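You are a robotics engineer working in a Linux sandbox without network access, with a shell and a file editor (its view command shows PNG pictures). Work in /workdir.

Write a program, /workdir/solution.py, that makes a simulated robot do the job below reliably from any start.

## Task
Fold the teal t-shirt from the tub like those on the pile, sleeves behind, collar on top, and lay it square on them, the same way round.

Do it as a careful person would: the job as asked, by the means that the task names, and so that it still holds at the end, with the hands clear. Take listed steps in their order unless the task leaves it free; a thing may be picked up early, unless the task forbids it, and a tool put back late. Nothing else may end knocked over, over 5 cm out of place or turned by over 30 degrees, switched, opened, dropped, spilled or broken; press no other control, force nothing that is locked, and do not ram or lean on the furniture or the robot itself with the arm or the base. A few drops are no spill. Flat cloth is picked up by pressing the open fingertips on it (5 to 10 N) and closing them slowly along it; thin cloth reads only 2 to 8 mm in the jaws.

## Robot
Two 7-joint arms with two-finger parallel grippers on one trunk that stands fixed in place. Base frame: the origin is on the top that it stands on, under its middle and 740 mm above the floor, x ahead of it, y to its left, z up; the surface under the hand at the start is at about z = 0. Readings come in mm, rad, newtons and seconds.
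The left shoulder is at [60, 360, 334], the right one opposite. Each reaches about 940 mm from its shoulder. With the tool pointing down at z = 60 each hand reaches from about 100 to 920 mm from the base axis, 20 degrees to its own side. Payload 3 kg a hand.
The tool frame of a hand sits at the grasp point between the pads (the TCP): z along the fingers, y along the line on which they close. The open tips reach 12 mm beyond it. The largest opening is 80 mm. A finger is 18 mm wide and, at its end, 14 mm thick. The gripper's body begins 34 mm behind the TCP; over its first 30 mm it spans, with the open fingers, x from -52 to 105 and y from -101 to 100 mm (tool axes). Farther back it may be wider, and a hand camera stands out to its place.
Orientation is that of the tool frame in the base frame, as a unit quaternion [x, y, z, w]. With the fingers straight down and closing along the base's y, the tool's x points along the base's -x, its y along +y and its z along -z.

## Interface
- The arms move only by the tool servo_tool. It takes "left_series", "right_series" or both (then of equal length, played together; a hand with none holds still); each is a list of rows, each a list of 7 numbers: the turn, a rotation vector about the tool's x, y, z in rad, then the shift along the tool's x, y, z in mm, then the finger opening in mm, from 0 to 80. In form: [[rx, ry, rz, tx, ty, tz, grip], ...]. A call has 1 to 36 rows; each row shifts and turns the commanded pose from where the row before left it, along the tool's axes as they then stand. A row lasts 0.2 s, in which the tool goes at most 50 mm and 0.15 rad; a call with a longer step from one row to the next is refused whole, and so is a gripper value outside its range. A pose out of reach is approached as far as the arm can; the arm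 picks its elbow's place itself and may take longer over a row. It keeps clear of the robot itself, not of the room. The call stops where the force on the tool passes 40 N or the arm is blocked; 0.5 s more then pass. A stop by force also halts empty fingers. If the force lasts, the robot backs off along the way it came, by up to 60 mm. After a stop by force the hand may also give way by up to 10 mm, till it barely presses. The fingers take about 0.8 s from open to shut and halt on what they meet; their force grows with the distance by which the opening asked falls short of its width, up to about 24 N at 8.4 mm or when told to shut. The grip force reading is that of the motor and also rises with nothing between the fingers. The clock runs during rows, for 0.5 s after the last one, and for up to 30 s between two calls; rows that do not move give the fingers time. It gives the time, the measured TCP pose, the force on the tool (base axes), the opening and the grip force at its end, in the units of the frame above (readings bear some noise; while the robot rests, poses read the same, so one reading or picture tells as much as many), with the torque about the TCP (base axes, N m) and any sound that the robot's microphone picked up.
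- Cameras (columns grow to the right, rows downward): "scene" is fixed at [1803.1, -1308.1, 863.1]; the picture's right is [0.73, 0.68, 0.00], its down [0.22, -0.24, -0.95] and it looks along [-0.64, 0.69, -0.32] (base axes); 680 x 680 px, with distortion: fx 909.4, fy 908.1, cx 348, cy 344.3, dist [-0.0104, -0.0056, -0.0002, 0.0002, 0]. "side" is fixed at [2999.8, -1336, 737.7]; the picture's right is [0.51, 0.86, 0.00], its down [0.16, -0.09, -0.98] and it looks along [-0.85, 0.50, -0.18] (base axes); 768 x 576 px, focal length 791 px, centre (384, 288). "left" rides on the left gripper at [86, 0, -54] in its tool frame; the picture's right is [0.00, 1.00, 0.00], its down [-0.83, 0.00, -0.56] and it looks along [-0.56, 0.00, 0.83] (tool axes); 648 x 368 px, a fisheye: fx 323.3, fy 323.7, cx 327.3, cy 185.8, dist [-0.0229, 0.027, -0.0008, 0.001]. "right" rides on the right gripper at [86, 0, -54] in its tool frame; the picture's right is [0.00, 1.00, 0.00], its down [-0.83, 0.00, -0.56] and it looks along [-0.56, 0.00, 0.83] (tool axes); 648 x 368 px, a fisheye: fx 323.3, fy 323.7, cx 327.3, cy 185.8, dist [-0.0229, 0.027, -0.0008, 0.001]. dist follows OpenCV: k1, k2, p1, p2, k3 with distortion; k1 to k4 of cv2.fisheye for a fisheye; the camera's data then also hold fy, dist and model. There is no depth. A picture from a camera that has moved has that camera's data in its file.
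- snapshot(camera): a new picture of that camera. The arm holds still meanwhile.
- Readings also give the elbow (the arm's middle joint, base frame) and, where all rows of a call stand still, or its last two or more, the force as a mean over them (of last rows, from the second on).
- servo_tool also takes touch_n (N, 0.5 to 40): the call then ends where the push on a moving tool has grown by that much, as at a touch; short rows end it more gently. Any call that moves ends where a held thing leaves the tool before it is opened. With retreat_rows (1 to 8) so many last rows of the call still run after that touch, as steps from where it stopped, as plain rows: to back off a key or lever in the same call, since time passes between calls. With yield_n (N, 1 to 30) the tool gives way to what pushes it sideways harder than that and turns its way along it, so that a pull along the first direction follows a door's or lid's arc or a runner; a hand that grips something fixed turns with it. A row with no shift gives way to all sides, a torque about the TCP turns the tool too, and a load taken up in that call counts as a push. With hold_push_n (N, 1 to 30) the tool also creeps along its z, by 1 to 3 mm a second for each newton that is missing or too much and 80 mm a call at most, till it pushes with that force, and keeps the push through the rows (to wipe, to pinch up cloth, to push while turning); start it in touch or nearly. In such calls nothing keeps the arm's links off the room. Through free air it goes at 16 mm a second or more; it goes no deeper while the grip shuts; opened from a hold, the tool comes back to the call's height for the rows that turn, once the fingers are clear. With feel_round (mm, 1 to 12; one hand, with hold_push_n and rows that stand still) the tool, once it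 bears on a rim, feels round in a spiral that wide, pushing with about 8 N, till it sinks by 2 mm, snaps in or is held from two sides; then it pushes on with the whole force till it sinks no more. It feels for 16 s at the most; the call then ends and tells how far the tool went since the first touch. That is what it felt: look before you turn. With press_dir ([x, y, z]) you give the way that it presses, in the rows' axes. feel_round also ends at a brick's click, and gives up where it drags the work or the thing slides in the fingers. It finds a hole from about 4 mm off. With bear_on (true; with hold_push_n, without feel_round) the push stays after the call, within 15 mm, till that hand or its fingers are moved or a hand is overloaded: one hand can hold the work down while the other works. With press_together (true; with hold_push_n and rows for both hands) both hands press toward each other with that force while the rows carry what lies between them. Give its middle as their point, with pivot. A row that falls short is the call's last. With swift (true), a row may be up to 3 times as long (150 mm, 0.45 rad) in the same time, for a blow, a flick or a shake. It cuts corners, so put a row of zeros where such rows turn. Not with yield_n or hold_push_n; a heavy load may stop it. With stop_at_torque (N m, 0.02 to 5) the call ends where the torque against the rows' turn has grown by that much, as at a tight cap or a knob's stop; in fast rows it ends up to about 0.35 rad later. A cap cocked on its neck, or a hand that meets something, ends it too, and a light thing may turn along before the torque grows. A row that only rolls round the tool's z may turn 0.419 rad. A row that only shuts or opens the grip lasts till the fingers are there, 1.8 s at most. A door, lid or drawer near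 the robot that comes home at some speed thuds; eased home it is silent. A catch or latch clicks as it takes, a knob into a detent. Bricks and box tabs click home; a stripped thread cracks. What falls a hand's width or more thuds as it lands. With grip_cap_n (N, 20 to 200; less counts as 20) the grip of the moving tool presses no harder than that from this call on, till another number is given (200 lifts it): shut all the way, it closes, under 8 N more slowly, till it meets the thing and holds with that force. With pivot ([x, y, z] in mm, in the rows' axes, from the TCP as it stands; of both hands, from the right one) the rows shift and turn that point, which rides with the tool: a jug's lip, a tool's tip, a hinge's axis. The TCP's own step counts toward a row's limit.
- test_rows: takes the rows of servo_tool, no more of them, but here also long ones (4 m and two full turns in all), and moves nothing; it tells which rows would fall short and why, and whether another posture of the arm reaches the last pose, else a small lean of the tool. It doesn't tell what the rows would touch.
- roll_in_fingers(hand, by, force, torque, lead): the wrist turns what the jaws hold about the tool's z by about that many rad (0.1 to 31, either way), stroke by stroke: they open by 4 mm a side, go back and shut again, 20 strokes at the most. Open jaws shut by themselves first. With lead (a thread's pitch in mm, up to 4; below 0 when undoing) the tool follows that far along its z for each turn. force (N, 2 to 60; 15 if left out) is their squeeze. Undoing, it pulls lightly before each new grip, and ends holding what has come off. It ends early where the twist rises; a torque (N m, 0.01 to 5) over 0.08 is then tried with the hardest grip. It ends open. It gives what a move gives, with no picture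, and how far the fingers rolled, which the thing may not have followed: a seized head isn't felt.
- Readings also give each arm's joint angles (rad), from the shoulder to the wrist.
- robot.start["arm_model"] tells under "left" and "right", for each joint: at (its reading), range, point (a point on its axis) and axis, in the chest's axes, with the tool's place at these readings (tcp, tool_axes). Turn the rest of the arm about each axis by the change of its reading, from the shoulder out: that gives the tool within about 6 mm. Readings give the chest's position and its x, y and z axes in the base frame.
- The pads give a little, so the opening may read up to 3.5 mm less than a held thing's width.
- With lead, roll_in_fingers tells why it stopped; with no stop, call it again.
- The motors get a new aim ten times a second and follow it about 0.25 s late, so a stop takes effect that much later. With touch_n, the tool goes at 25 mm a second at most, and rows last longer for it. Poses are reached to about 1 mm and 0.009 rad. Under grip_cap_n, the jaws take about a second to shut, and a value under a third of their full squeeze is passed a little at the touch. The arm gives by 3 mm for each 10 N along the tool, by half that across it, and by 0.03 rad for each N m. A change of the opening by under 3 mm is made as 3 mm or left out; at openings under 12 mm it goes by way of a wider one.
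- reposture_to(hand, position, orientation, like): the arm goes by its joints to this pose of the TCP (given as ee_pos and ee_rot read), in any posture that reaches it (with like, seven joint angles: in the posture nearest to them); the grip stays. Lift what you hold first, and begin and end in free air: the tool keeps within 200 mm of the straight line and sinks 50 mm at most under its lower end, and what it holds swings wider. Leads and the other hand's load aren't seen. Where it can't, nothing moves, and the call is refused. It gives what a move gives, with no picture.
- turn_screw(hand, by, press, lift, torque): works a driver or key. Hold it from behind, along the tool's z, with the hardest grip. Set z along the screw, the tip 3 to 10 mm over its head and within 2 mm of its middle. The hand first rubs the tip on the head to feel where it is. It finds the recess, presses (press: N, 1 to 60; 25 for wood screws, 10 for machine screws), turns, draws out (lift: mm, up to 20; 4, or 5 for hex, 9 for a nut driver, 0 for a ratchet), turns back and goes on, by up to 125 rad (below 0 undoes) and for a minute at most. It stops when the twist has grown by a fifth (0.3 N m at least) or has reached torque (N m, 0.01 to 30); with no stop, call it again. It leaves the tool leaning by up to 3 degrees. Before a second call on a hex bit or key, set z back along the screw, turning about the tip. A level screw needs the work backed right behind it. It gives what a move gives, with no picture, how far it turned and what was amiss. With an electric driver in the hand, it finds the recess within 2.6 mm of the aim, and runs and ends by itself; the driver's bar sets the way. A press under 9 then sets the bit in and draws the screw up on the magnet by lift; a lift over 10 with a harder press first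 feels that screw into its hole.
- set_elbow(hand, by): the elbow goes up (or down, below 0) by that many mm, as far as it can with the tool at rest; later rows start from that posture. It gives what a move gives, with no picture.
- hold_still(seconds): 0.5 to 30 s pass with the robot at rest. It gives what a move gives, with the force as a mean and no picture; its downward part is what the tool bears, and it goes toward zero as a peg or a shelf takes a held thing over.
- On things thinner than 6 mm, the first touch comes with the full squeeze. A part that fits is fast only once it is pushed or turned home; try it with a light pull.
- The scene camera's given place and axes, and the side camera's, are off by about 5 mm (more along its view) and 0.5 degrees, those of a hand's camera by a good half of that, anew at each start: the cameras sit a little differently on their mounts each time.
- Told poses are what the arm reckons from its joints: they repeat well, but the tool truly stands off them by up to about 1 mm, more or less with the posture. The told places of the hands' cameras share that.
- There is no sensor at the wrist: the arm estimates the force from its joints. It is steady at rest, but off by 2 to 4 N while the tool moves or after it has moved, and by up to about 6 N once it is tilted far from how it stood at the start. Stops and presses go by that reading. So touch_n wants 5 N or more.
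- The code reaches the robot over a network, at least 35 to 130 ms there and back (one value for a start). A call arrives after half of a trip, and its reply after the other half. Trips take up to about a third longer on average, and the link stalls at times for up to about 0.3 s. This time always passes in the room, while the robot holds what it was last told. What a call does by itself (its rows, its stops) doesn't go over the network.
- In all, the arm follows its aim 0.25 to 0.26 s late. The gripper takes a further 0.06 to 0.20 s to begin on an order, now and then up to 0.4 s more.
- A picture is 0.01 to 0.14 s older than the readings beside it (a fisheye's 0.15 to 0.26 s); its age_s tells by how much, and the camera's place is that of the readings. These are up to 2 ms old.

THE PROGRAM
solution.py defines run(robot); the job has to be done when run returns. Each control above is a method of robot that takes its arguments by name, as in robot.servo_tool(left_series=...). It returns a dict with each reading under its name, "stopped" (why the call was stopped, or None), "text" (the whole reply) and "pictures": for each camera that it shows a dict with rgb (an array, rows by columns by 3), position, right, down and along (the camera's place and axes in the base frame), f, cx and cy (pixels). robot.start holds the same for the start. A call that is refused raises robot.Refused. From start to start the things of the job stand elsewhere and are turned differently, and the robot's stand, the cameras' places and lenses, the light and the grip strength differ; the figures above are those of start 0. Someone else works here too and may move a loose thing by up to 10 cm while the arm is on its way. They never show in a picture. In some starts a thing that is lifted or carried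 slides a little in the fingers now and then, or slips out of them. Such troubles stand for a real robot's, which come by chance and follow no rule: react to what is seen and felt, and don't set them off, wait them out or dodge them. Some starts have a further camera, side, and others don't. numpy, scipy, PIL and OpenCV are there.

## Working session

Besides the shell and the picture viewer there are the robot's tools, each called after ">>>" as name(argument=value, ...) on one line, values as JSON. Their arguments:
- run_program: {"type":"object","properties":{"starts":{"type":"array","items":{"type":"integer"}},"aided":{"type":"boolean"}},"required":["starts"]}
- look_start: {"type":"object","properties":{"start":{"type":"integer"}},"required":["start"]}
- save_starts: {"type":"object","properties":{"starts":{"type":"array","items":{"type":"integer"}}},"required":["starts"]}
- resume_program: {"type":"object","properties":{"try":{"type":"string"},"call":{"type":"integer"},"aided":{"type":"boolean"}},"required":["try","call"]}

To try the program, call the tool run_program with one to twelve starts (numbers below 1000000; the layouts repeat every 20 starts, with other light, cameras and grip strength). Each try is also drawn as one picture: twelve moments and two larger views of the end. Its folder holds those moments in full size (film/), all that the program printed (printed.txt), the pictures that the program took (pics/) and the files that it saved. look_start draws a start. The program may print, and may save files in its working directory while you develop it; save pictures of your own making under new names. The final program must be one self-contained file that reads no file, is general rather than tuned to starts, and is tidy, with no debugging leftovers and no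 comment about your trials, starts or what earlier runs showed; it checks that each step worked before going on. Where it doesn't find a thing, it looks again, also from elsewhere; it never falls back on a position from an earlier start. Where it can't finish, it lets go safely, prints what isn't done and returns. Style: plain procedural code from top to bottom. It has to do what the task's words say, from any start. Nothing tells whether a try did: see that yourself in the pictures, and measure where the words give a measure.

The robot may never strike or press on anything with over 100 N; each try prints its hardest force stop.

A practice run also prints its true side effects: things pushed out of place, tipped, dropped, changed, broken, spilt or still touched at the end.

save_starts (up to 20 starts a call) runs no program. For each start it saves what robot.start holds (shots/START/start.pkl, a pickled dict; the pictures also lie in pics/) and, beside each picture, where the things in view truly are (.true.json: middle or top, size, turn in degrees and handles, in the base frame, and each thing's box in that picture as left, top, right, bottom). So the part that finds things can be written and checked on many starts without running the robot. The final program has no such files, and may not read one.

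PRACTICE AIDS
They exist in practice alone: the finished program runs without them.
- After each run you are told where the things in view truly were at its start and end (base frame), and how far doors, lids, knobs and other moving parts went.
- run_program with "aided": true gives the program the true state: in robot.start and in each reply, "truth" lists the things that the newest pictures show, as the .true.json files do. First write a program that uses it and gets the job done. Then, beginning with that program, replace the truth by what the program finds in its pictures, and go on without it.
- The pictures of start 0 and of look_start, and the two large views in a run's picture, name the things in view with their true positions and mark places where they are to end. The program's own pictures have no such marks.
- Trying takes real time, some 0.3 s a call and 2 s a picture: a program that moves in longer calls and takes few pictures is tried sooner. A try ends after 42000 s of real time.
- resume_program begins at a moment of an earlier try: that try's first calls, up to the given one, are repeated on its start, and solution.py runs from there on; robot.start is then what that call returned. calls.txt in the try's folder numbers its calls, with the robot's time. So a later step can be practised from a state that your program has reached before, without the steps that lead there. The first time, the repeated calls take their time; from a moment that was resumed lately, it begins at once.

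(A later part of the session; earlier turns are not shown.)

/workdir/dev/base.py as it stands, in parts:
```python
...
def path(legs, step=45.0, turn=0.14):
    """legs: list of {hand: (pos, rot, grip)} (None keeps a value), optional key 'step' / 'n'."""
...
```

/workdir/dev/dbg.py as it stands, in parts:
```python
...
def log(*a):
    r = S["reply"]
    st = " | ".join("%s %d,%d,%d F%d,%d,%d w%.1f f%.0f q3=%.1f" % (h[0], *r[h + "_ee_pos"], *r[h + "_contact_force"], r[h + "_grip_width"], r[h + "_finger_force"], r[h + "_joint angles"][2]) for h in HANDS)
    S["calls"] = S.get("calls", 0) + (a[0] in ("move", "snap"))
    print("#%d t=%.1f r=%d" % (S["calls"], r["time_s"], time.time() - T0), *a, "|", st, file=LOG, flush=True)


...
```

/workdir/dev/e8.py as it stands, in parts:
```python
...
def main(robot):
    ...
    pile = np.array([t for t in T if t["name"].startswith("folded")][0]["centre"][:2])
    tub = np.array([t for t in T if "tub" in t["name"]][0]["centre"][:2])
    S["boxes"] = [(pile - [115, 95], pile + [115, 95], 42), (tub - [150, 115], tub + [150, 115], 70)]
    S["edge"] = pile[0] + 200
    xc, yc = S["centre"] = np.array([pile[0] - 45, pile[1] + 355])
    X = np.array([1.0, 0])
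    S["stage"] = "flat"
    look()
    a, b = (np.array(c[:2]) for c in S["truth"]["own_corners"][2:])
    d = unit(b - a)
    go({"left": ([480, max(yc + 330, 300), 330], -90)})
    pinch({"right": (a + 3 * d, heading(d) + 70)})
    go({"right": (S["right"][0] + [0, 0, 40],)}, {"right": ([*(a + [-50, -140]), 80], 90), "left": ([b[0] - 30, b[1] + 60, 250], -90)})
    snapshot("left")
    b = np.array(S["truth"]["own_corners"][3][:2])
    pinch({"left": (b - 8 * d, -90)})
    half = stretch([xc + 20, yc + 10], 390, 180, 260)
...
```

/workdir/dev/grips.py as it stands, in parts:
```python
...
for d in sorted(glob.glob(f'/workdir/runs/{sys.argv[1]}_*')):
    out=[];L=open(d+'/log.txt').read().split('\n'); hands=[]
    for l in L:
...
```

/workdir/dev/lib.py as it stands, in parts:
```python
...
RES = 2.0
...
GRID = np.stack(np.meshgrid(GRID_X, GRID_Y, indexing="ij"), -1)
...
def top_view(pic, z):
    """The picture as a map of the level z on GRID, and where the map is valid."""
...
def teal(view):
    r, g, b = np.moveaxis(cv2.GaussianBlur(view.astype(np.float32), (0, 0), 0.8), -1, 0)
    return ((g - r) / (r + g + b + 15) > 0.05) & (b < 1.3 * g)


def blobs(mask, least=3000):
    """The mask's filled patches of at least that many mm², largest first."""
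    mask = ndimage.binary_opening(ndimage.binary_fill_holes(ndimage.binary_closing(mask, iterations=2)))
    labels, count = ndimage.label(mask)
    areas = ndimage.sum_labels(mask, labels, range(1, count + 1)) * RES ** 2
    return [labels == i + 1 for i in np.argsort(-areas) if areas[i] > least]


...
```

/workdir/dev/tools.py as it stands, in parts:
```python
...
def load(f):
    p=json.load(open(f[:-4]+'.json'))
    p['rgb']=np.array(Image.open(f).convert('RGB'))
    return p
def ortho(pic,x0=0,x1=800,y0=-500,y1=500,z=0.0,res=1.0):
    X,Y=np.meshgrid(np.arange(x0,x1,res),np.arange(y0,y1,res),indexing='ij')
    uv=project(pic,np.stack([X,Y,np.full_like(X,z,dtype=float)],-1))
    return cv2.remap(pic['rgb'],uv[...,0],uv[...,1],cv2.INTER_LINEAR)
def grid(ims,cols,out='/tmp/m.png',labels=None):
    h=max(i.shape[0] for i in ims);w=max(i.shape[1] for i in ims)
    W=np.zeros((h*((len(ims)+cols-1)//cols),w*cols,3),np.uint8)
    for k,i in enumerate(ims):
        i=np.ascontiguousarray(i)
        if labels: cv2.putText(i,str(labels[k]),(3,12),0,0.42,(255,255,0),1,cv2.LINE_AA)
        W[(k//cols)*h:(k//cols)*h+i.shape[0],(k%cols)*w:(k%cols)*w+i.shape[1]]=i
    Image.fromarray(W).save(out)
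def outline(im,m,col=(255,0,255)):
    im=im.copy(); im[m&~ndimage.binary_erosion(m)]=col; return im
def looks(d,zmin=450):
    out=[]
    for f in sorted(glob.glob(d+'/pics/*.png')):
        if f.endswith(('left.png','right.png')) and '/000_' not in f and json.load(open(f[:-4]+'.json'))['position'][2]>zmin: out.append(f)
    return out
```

View /tmp/m.png

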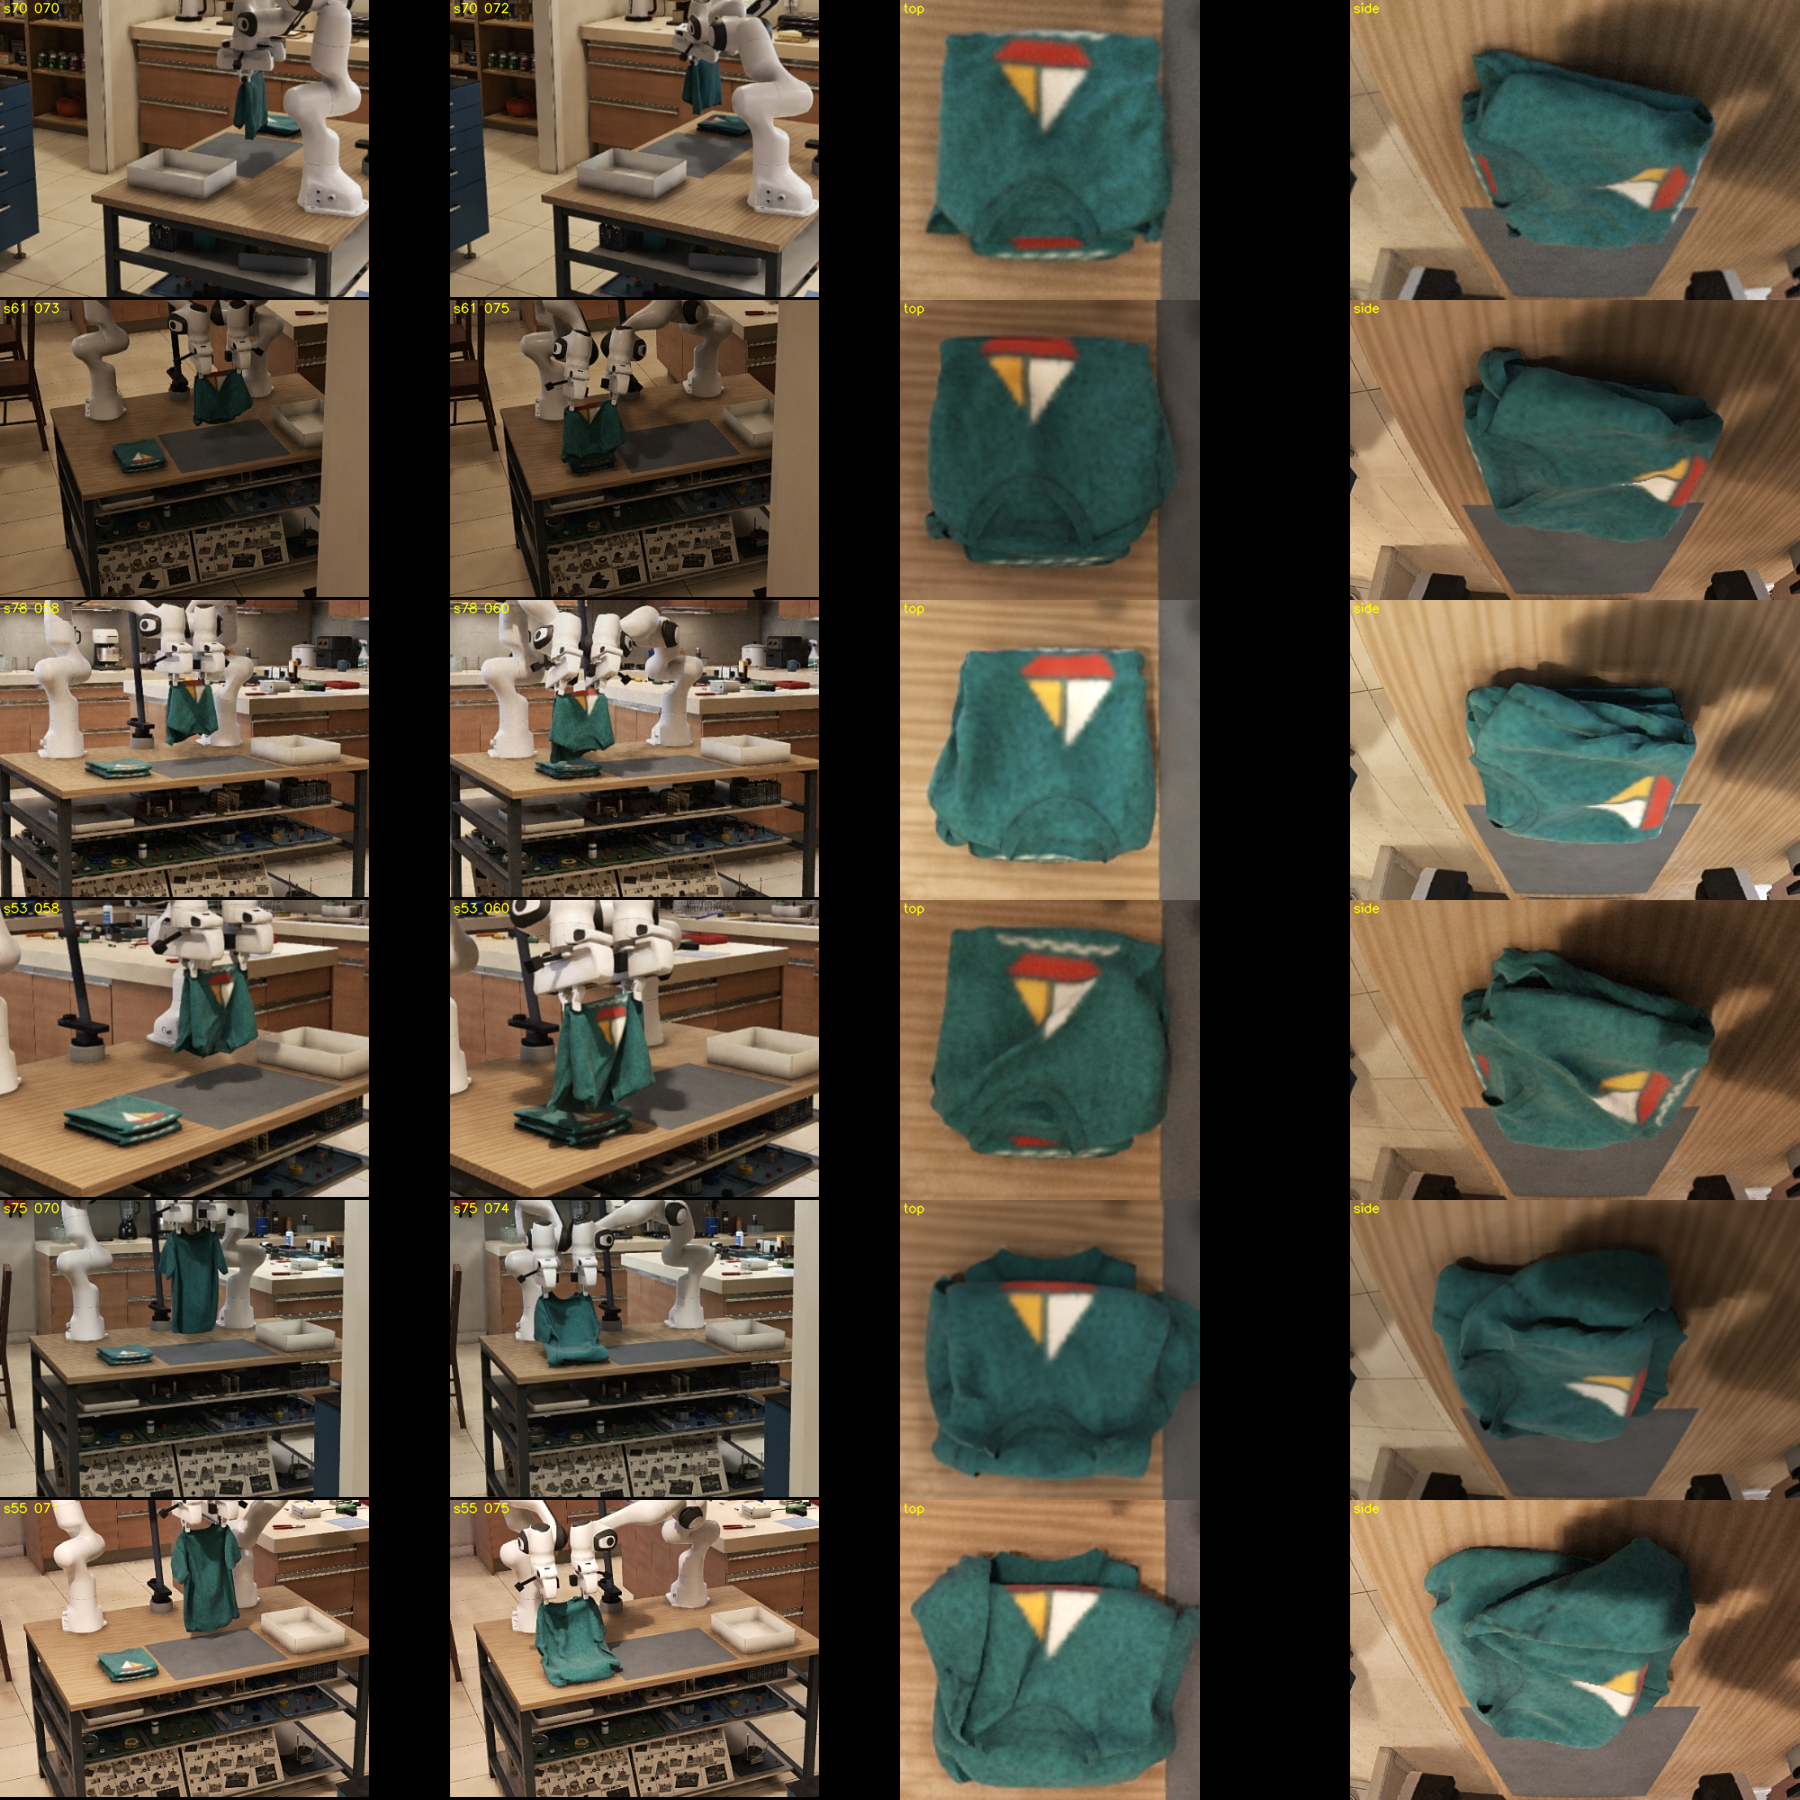

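```bash
cd /workdir
sed -n 1,22p runs/012_start80/log.txt | cut -c1-230; grep -n -A4 "pinch" runs/012_start69/log.txt | sed -n 11,17p | cut -c1-200
python3 - <<'E'
import sys; sys.path.insert(0,'dev')
from tools import *
import re
ims=[];lab=[]
for d in sorted(glob.glob('runs/008_*'))[:10]+['runs/012_start80','runs/012_start69']:
    f=looks(d,600)[0]; t=[l for l in open(d+'/log.txt') if 'truth' in l][0]; t=eval(t[t.index('{'):])
    c=np.array(t['centre'][:2]); im=ortho(load(f),c[0]-150,c[0]+150,c[1]-150,c[1]+150,z=4,res=0.8)
    for k,p in enumerate(t['own_corners']): cv2.circle(im,(int((p[1]-c[1]+150)/.8),int((p[0]-c[0]+150)/.8)),4,[(255,0,0),(255,128,0),(255,0,255),(0,128,255)][k],1)
    ims.append(im); lab.append(d[5:])
grid(ims,4,'/tmp/m.png',lab)
E
```

```text
#1 t=5.5 r=34 move 24 {}   | l 472,29,615 F0,0,0 w79.9 f0 q3=0.1 | r 380,-480,421 F0,0,0 w79.9 f0 q3=-0.6
#2 t=5.5 r=44 snap | l 472,29,615 F0,0,0 w79.9 f0 q3=0.1 | r 380,-480,421 F0,0,0 w79.9 f0 q3=-0.6
    truth {'centre': [587.0, 171.0, 31.0], 'top_z': 101.0, 'own_corners': [[577.0, 204.0, 8.0], [569.0, 178.0, 1.0], [499.0, 116.0, 1.0], [688.0, 195.0, 2.0]], 'lies_open': 0.21, 'neck': [603.0, 127.0, 2.0]}
#3 t=9.0 r=62 move 12 {}   | l 479,360,329 F0,0,-1 w79.9 f0 q3=-0.2 | r 380,-479,420 F0,0,0 w79.9 f0 q3=-0.6
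    pinch right [501.8, 117.2] 93 lean 0
#4 t=13.4 r=191 move 19 {}   | l 479,360,329 F0,0,1 w79.9 f0 q3=-0.2 | r 501,116,20 F-1,-1,7 w44.0 f0 q3=-0.2
#5 t=17.3 r=732 move 5 {'hold_push_n': 7, 'grip_cap_n': 20}   | l 479,360,329 F0,0,1 w79.9 f0 q3=-0.2 | r 502,116,20 F0,0,8 w3.3 f20 q3=-0.2
#6 t=19.9 r=1046 move 6 {}   | l 658,254,249 F0,-1,-1 w79.9 f0 q3=-0.2 | r 447,-23,77 F0,0,0 w3.3 f21 q3=-0.2
#7 t=19.9 r=1058 snap | l 658,254,249 F0,-1,-1 w79.9 f0 q3=-0.2 | r 447,-23,77 F0,0,0 w3.3 f21 q3=-0.2
    truth {'centre': [537.0, 108.0, 27.0], 'top_z': 81.0, 'own_corners': [[553.0, 158.0, 9.0], [533.0, 129.0, 1.0], [422.0, -14.0, 29.0], [683.0, 179.0, 3.0]], 'lies_open': 0.3, 'neck': [588.0, 106.0, 2.0]}
    pinch left [675.6, 175.9] -90 lean 12
#8 t=22.3 r=1318 move 8 {}   | l 674,176,18 F1,0,0 w44.0 f0 q3=-0.2 | r 447,-23,77 F0,0,0 w3.3 f20 q3=-0.2
#9 t=26.3 r=1810 move 5 {'hold_push_n': 7, 'grip_cap_n': 20}   | l 675,177,17 F0,0,6 w0.0 f20 q3=-0.2 | r 447,-23,77 F0,0,0 w3.3 f20 q3=-0.2
#10 t=29.6 r=2139 move 10 {}   | l 508,221,386 F0,0,0 w0.0 f20 q3=-0.1 | r 509,-142,389 F0,1,0 w3.3 f20 q3=-0.3
#11 t=33.4 r=2466 move 16 {'touch_n': 5}   | l 508,299,388 F1,0,0 w0.0 f20 q3=-0.2 | r 508,-218,391 F0,0,-1 w3.3 f20 q3=-0.4
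#12 t=36.7 r=2768 move 11 {'swift': True}   | l 428,295,389 F0,0,-2 w0.0 f20 q3=-0.1 | r 429,-215,389 F0,0,0 w3.3 f20 q3=-0.4
#13 t=41.2 r=3222 move 19 {}  row 19 (left hand): the force on the tool passed its limit  | l 370,291,83 F1,-1,2 w0.0 f20 q3=-0.2 | r 361,-215,70 F0,0,0 w3.3 f20 q3=-0.4
#14 t=42.2 r=3324 move 1 {}  row 1 (left hand): the force on the tool passed its limit a | l 363,291,83 F0,-1,5 w0.0 f20 q3=-0.2 | r 351,-215,67 F-1,0,0 w3.3 f20 q3=-0.4
#15 t=44.0 r=3489 move 1 {}   | l 361,290,84 F-4,-1,8 w43.7 f0 q3=-0.2 | r 351,-215,67 F-1,0,0 w43.3 f0 q3=-0.4
#16 t=47.4 r=3547 move 14 {}   | l 482,30,612 F0,0,-1 w79.9 f0 q3=-0.1 | r 378,-480,419 F0,0,0 w79.9 f0 q3=-0.6
#17 t=47.4 r=3551 snap | l 482,30,612 F0,0,-1 w79.9 f0 q3=-0.1 | r 378,-480,419 F0,0,0 w79.9 f0 q3=-0.6
    truth {'centre': [491.0, -188.0, 26.0], 'top_z': 96.0, 'own_corners': [[465.0, -200.0, 2.0], [510.0, -219.0, 17.0], [341.0, -216.0, 1.0], [502.0, -165.0, 1.0]], 'lies_open': 0.21, 'neck': [566.0, -225.0, 64.0]}
15-#11 t=29.0 r=2174 move 16 {'touch_n': 5}  row 7 (right hand): the force on the tool changed by as muc | l 507,245,387 F0,-3,0 w3.7 f20 q3=-0.1 | r 508,-165,390 F1,2,-1 w4.4 f19 q3=-0.3
--
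22:    pinch left [568.2, 99.7] -108 lean 0 right [508.7, -87.6] 72 lean 0
23-#17 t=46.8 r=3212 move 16 {}   | l 571,100,18 F0,0,0 w42.9 f0 q3=-0.1 | r 510,-88,17 F0,0,3 w44.0 f0 q3=-0.2
24-#18 t=50.0 r=3466 move 5 {'hold_push_n': 7, 'grip_cap_n': 20}   | l 573,99,14 F-2,0,7 w2.9 f21 q3=-0.1 | r 510,-88,16 F0,0,5 w0.0 f14 q3=-0.2
25-#19 t=52.9 r=3687 move 11 {}   | l 528,154,466 F-1,0,0 w2.9 f21 q3=-0.1 | r 527,-95,467 F1,2,0 w0.0 f14 q3=-0.2
26-#20 t=55.7 r=3853 move 11 {'touch_n': 5}   | l 529,204,469 F0,0,-2 w2.9 f21 q3=-0.2 | r 529,-145,469 F1,0,0 w0.0 f14 q3=-0.2
```

View /tmp/m.png

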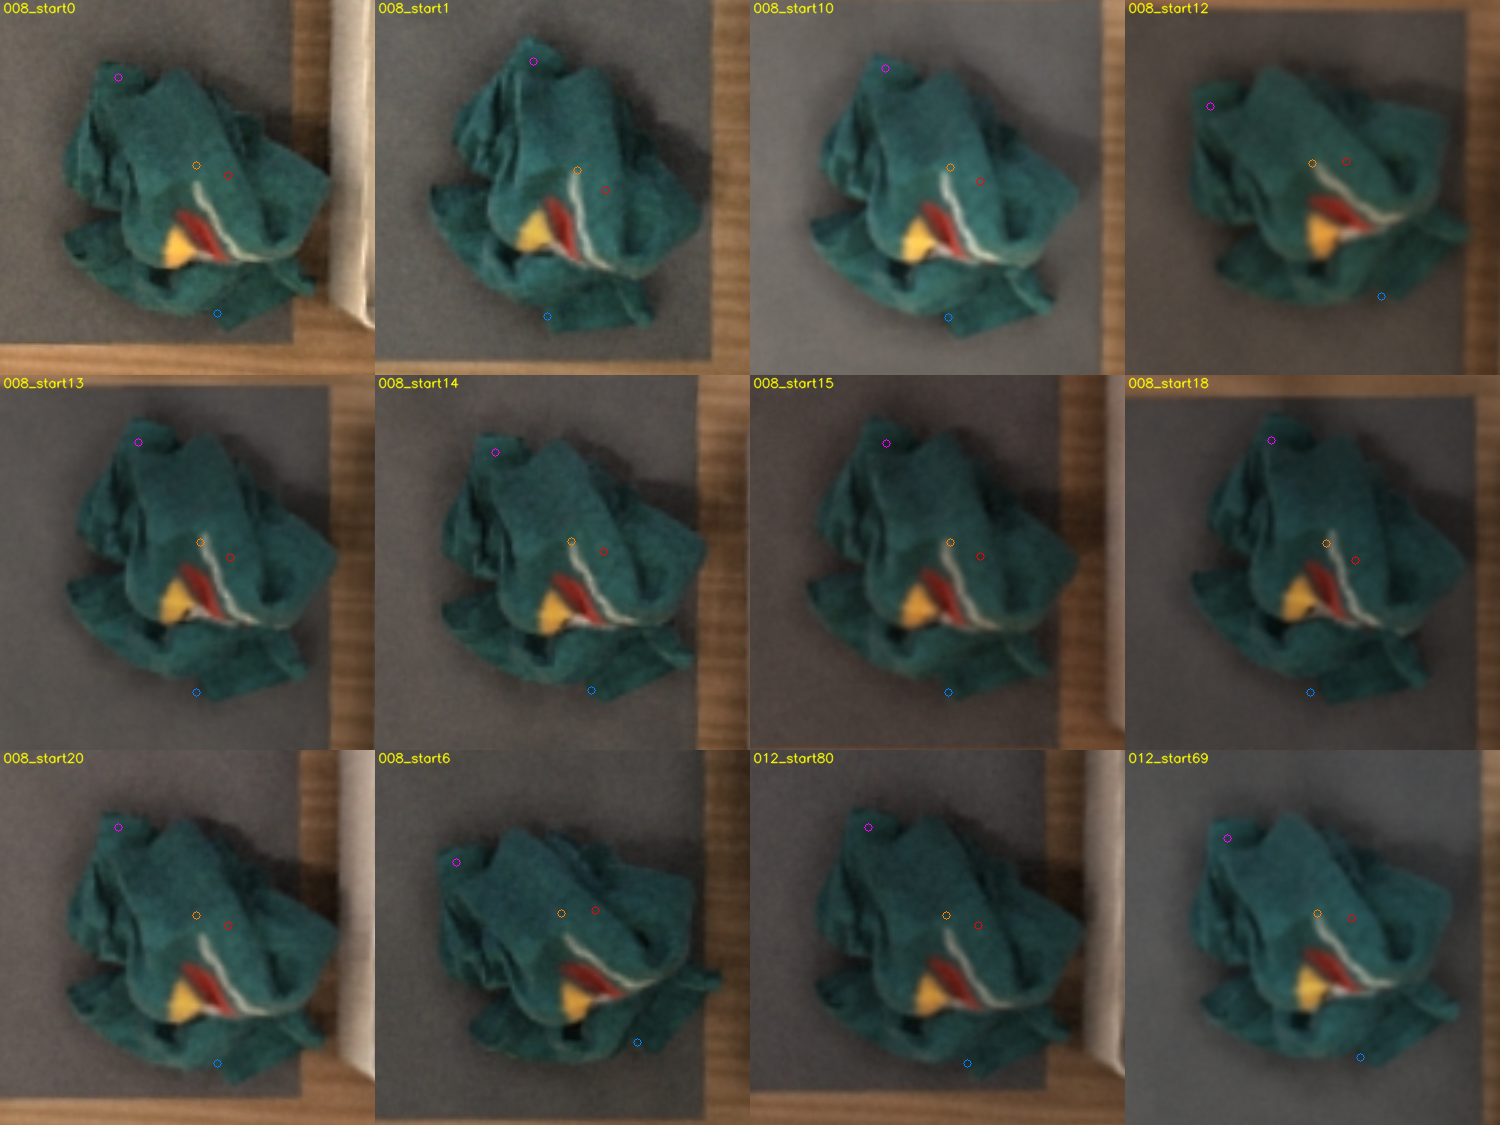

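```bash
cd /workdir; python3 - <<'E'
import sys; sys.path.insert(0,'dev')
from tools import *
ims=[];lab=[]
for d in ['008_start0','008_start6','008_start12','008_start14','009_start41','012_start61','012_start78','012_start69']:
    f=looks('runs/'+d,600)[0]; v,ok=top_view(load(f),4.0)
    ims.append(cv2.resize(v*ok[...,None],None,fx=0.8,fy=0.8,interpolation=cv2.INTER_AREA)); lab.append(d)
grid(ims,2,'/tmp/m.png',lab)
import json
for n in range(20):
    T=json.load(open(f'shots/{n}/pics/000_scene.true.json'))['things']
    print(n,[(t['name'][:6],[round(x) for x in t['centre'][:2]],round(t.get('turn_deg',t.get('turn',0)) or 0)) for t in T if 'shirt' in t['name'] or 'tub' in t['name']])
E
```

```text
0 [('teal t', [587, 171], 0), ('white ', [533, 404], 0), ('folded', [534, -325], 0), ('folded', [535, -328], 0)]
1 [('teal t', [571, 138], 0), ('folded', [534, -325], 0), ('white ', [539, 431], 0), ('folded', [535, -328], 0)]
2 [('teal t', [480, 277], 0), ('white ', [490, 560], 0), ('folded', [484, -175], 0), ('folded', [485, -178], 0)]
3 [('teal t', [477, -22], 0), ('white ', [482, 256], 0), ('folded', [484, -475], 0), ('folded', [485, -478], 0)]
4 [('teal t', [514, 305], 0), ('white ', [490, 560], 0), ('folded', [484, -175], 0), ('folded', [485, -178], 0)]
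5 [('teal t', [466, 244], 0), ('white ', [443, 503], 0), ('folded', [434, -225], 0)]
6 [('teal t', [566, 47], 0), ('white ', [529, 312], 0), ('folded', [527, -419], 0), ('folded', [528, -423], 0)]
7 [('teal t', [498, 132], 0), ('white ', [547, 417], 0), ('folded', [534, -325], 0), ('folded', [535, -328], 0)]
8 [('teal t', [500, 305], 0), ('white ', [487, 570], 0), ('folded', [484, -175], 0), ('folded', [485, -178], 0)]
9 [('teal t', [506, 125], 0), ('folded', [534, -325], 0), ('folded', [535, -328], 0), ('white ', [554, 403], 0)]
10 [('teal t', [512, 125], 0), ('white ', [540, 410], 0), ('folded', [534, -325], 0), ('folded', [535, -328], 0)]
11 [('teal t', [479, 24], 0), ('white ', [431, 308], 0), ('folded', [434, -425], 0), ('folded', [435, -428], 0)]
12 [('teal t', [493, 238], 0), ('folded', [534, -225], 0), ('white ', [552, 503], 0), ('folded', [535, -228], 0)]
13 [('teal t', [493, 148], 0), ('white ', [533, 410], 0), ('folded', [534, -325], 0), ('folded', [535, -328], 0)]
14 [('teal t', [463, 200], 0), ('white ', [498, 463], 0), ('folded', [484, -275], 0)]
15 [('teal t', [554, 156], 0), ('white ', [540, 410], 0), ('folded', [534, -325], 0), ('folded', [535, -328], 0)]
16 [('teal t', [405, 307], 0), ('white ', [390, 560], 0), ('folded', [384, -175], 0), ('folded', [385, -178], 0)]
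17 [('teal t', [520, 306], 0), ('white ', [504, 546], 0), ('folded', [484, -175], 0), ('folded', [485, -178], 0)]
18 [('teal t', [483, 135], 0), ('white ', [543, 407], 0), ('folded', [534, -325], 0), ('folded', [535, -328], 0)]
19 [('teal t', [478, 257], 0), ('white ', [480, 569], 0), ('folded', [484, -175], 0), ('folded', [485, -178], 0)]
```

View /tmp/m.png

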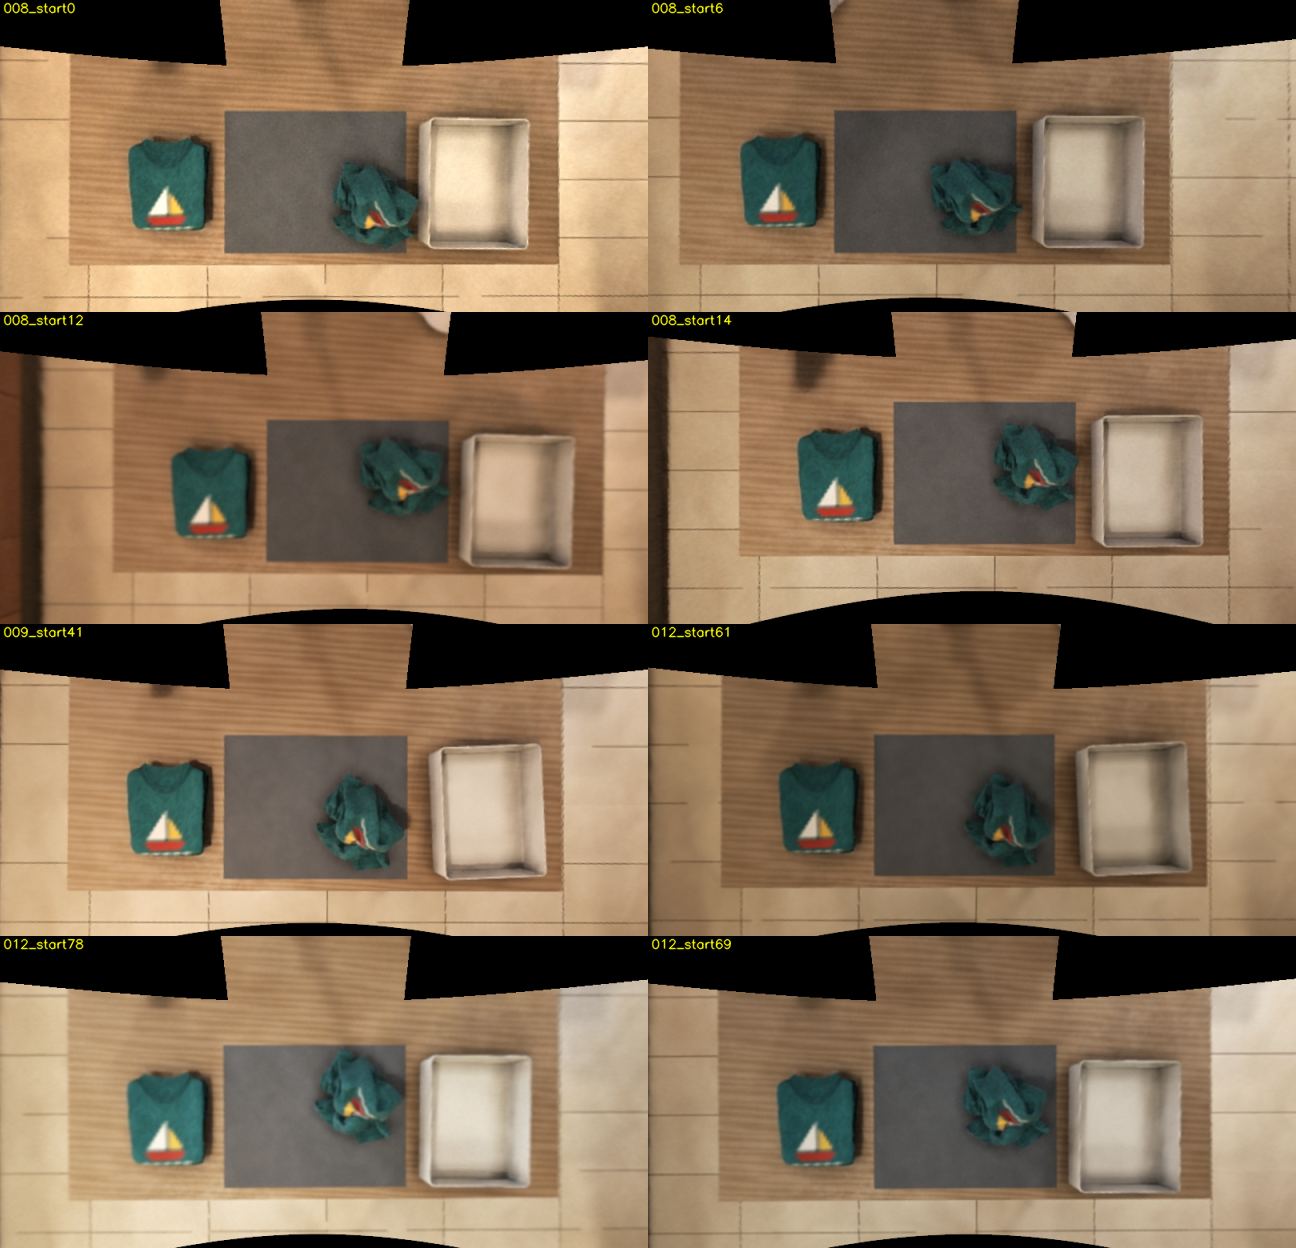

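```bash
cd /workdir; cat > dev/see.py <<'E'


def shirt_colour(view):
    """Teal cloth, with the red, yellow and white of its print."""
    cloth = teal(view)
    return cloth | (ndimage.binary_closing(cloth, iterations=6) & (view.max(-1) > 1.3 * np.median(view[cloth].max(-1))))


def hull_of(mask):
    corners = cv2.convexHull(np.argwhere(mask)[:, ::-1].astype(np.int32))
    return cv2.fillConvexPoly(np.zeros(mask.shape, np.uint8), corners, 1) > 0


def fullness(mask):
    """The share of its enclosing rectangle that a patch fills."""
    size = cv2.minAreaRect(GRID[mask].astype(np.float32))[1]
    return mask.sum() * RES ** 2 / ((size[0] + RES) * (size[1] + RES))


def survey(pic):
    """Finds the table's far edge, the tub, the pile and the loose shirt."""
    view, valid = top_view(pic, 0.0)
    smooth = cv2.GaussianBlur(view.astype(np.float32), (0, 0), 2) + 4
    warmth = np.log(smooth[..., 0] / smooth[..., 2])
    shirts = blobs(teal(view) & valid, 15000)
    around = ndimage.binary_dilation(max(shirts, key=fullness), iterations=25) & ~ndimage.binary_dilation(max(shirts, key=fullness), iterations=12)
    wood = valid & (abs(warmth - np.median(warmth[around])) < 0.13)
    labels = ndimage.label(ndimage.binary_opening(wood, iterations=2))[0]
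    wood = labels == np.bincount(labels[around & (labels > 0)]).argmax()
    table = hull_of(wood)
    pale = smooth[..., 2] > 1.25 * np.median(smooth[wood, 2])
    things = ndimage.binary_opening(ndimage.binary_fill_holes(table & valid & ~wood & pale), iterations=6)
    tubs = [tub for tub in blobs(things, 25000)]
    return view, wood, tubs, shirts
E
cat > /tmp/t.py <<'E'
import sys; sys.path.insert(0,'dev')
from tools import *
exec(open('dev/see.py').read())
ims=[];lab=[]
for d in sorted(glob.glob('runs/009_*')+glob.glob('runs/008_*')+glob.glob('runs/012_*')):
    f=looks(d,600)[0]; v,wood,tubs,shirts=survey(load(f))
    v=outline(v,wood,(0,0,255))
    for t in tubs: v=outline(v,t,(255,0,0))
    c=load(f)['position']
    print(d[5:],round(GRID[wood][:,0].max()-c[0]),[(GRID[t].min(0)-c[:2]).round().tolist()+(GRID[t].max(0)-c[:2]).round().tolist() for t in tubs],[round(fullness(s),2) for s in shirts])
    ims.append(cv2.resize(v,None,fx=0.4,fy=0.4,interpolation=cv2.INTER_AREA)); lab.append(d[5:])
grid(ims,6,'/tmp/m.png',lab)
E
python3 /tmp/t.py
```

```text
008_start0 330 [[-156.0, 267.0, 176.0, 541.0], [212.0, -641.0, 326.0, 361.0]] [np.float64(0.74), np.float64(0.74)]
008_start1 218 [[-152.0, 292.0, 182.0, 584.0]] [np.float64(0.74), np.float64(0.74)]
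008_start10 219 [[-147.0, 278.0, 169.0, 554.0]] [np.float64(0.75), np.float64(0.73)]
008_start12 173 [] [np.float64(0.74), np.float64(0.75)]
008_start13 209 [[-163.0, 283.0, 153.0, 559.0]] [np.float64(0.75), np.float64(0.74)]
008_start14 217 [[-141.0, 282.0, 167.0, 554.0]] [np.float64(0.75), np.float64(0.73)]
008_start15 329 [[-157.0, 274.0, 161.0, 550.0], [203.0, -590.0, 325.0, 400.0]] [np.float64(0.74), np.float64(0.73)]
008_start18 328 [[-156.0, 287.0, 156.0, 565.0], [208.0, -629.0, 324.0, 361.0]] [np.float64(0.75), np.float64(0.73)]
008_start20 186 [] [np.float64(0.74), np.float64(0.74)]
008_start6 337 [[-153.0, 278.0, 163.0, 554.0], [219.0, -640.0, 333.0, 352.0]] [np.float64(0.74), np.float64(0.74)]
008_start7 215 [[-145.0, 291.0, 169.0, 565.0]] [np.float64(0.74), np.float64(0.74)]
008_start9 223 [[-129.0, 275.0, 185.0, 551.0]] [np.float64(0.75), np.float64(0.74)]
009_start21 218 [[-156.0, 292.0, 176.0, 584.0]] [np.float64(0.74), np.float64(0.74)]
009_start27 329 [[-145.0, 282.0, 189.0, 558.0], [213.0, -644.0, 325.0, 358.0]] [np.float64(0.74), np.float64(0.73)]
009_start29 226 [[-134.0, 274.0, 184.0, 552.0], [-138.0, -782.0, 176.0, -620.0]] [np.float64(0.75), np.float64(0.73)]
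009_start30 218 [[-152.0, 271.0, 174.0, 549.0]] [np.float64(0.75), np.float64(0.73)]
009_start33 330 [[-160.0, -764.0, 326.0, 370.0], [-164.0, 278.0, 156.0, 556.0]] [np.float64(0.75), np.float64(0.74)]
009_start35 179 [] [np.float64(0.74), np.float64(0.74)]
009_start38 330 [[-152.0, 275.0, 174.0, 555.0], [214.0, -553.0, 326.0, 133.0]] [np.float64(0.75), np.float64(0.74)]
009_start40 328 [[208.0, -549.0, 324.0, 307.0], [-164.0, 265.0, 164.0, 543.0]] [np.float64(0.76), np.float64(0.74)]
009_start41 224 [[-150.0, 288.0, 180.0, 578.0]] [np.float64(0.75), np.float64(0.74)]
009_start47 328 [[-132.0, 277.0, 176.0, 551.0], [210.0, -553.0, 324.0, 71.0], [-266.0, 609.0, 140.0, 793.0]] [np.float64(0.74), np.float64(0.73)]
009_start49 330 [[-142.0, 268.0, 196.0, 550.0], [172.0, -668.0, 326.0, 366.0]] [np.float64(0.75), np.float64(0.74)]
009_start50 217 [[-153.0, 272.0, 177.0, 550.0]] [np.float64(0.75), np.float64(0.73)]
012_start53 210 [[-164.0, 269.0, 156.0, 547.0], [-184.0, -783.0, 162.0, -617.0]] [np.float64(0.75), np.float64(0.74)]
012_start55 212 [[-156.0, 276.0, 158.0, 548.0]] [np.float64(0.74), np.float64(0.74)]
012_start58 329 [[-137.0, 273.0, 187.0, 551.0], [217.0, -527.0, 325.0, 55.0]] [np.float64(0.74), np.float64(0.73)]
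012_start60 174 [] [np.float64(0.74), np.float64(0.74)]
012_start61 330 [[-158.0, 286.0, 178.0, 570.0], [212.0, -556.0, 326.0, 372.0]] [np.float64(0.73), np.float64(0.73)]
012_start67 210 [[-150.0, 279.0, 170.0, 555.0]] [np.float64(0.74), np.float64(0.74)]
012_start69 330 [[-140.0, 269.0, 180.0, 547.0], [212.0, -637.0, 326.0, 345.0]] [np.float64(0.74), np.float64(0.74)]
012_start70 329 [[-155.0, 270.0, 177.0, 554.0], [215.0, -624.0, 325.0, 304.0]] [np.float64(0.75), np.float64(0.73)]
012_start73 181 [] [np.float64(0.74), np.float64(0.74)]
012_start75 238 [[-150.0, 281.0, 164.0, 553.0]] [np.float64(0.74), np.float64(0.74)]
012_start78 214 [[-152.0, 263.0, 178.0, 541.0]] [np.float64(0.75), np.float64(0.74)]
012_start80 179 [] [np.float64(0.74), np.float64(0.74)]
```

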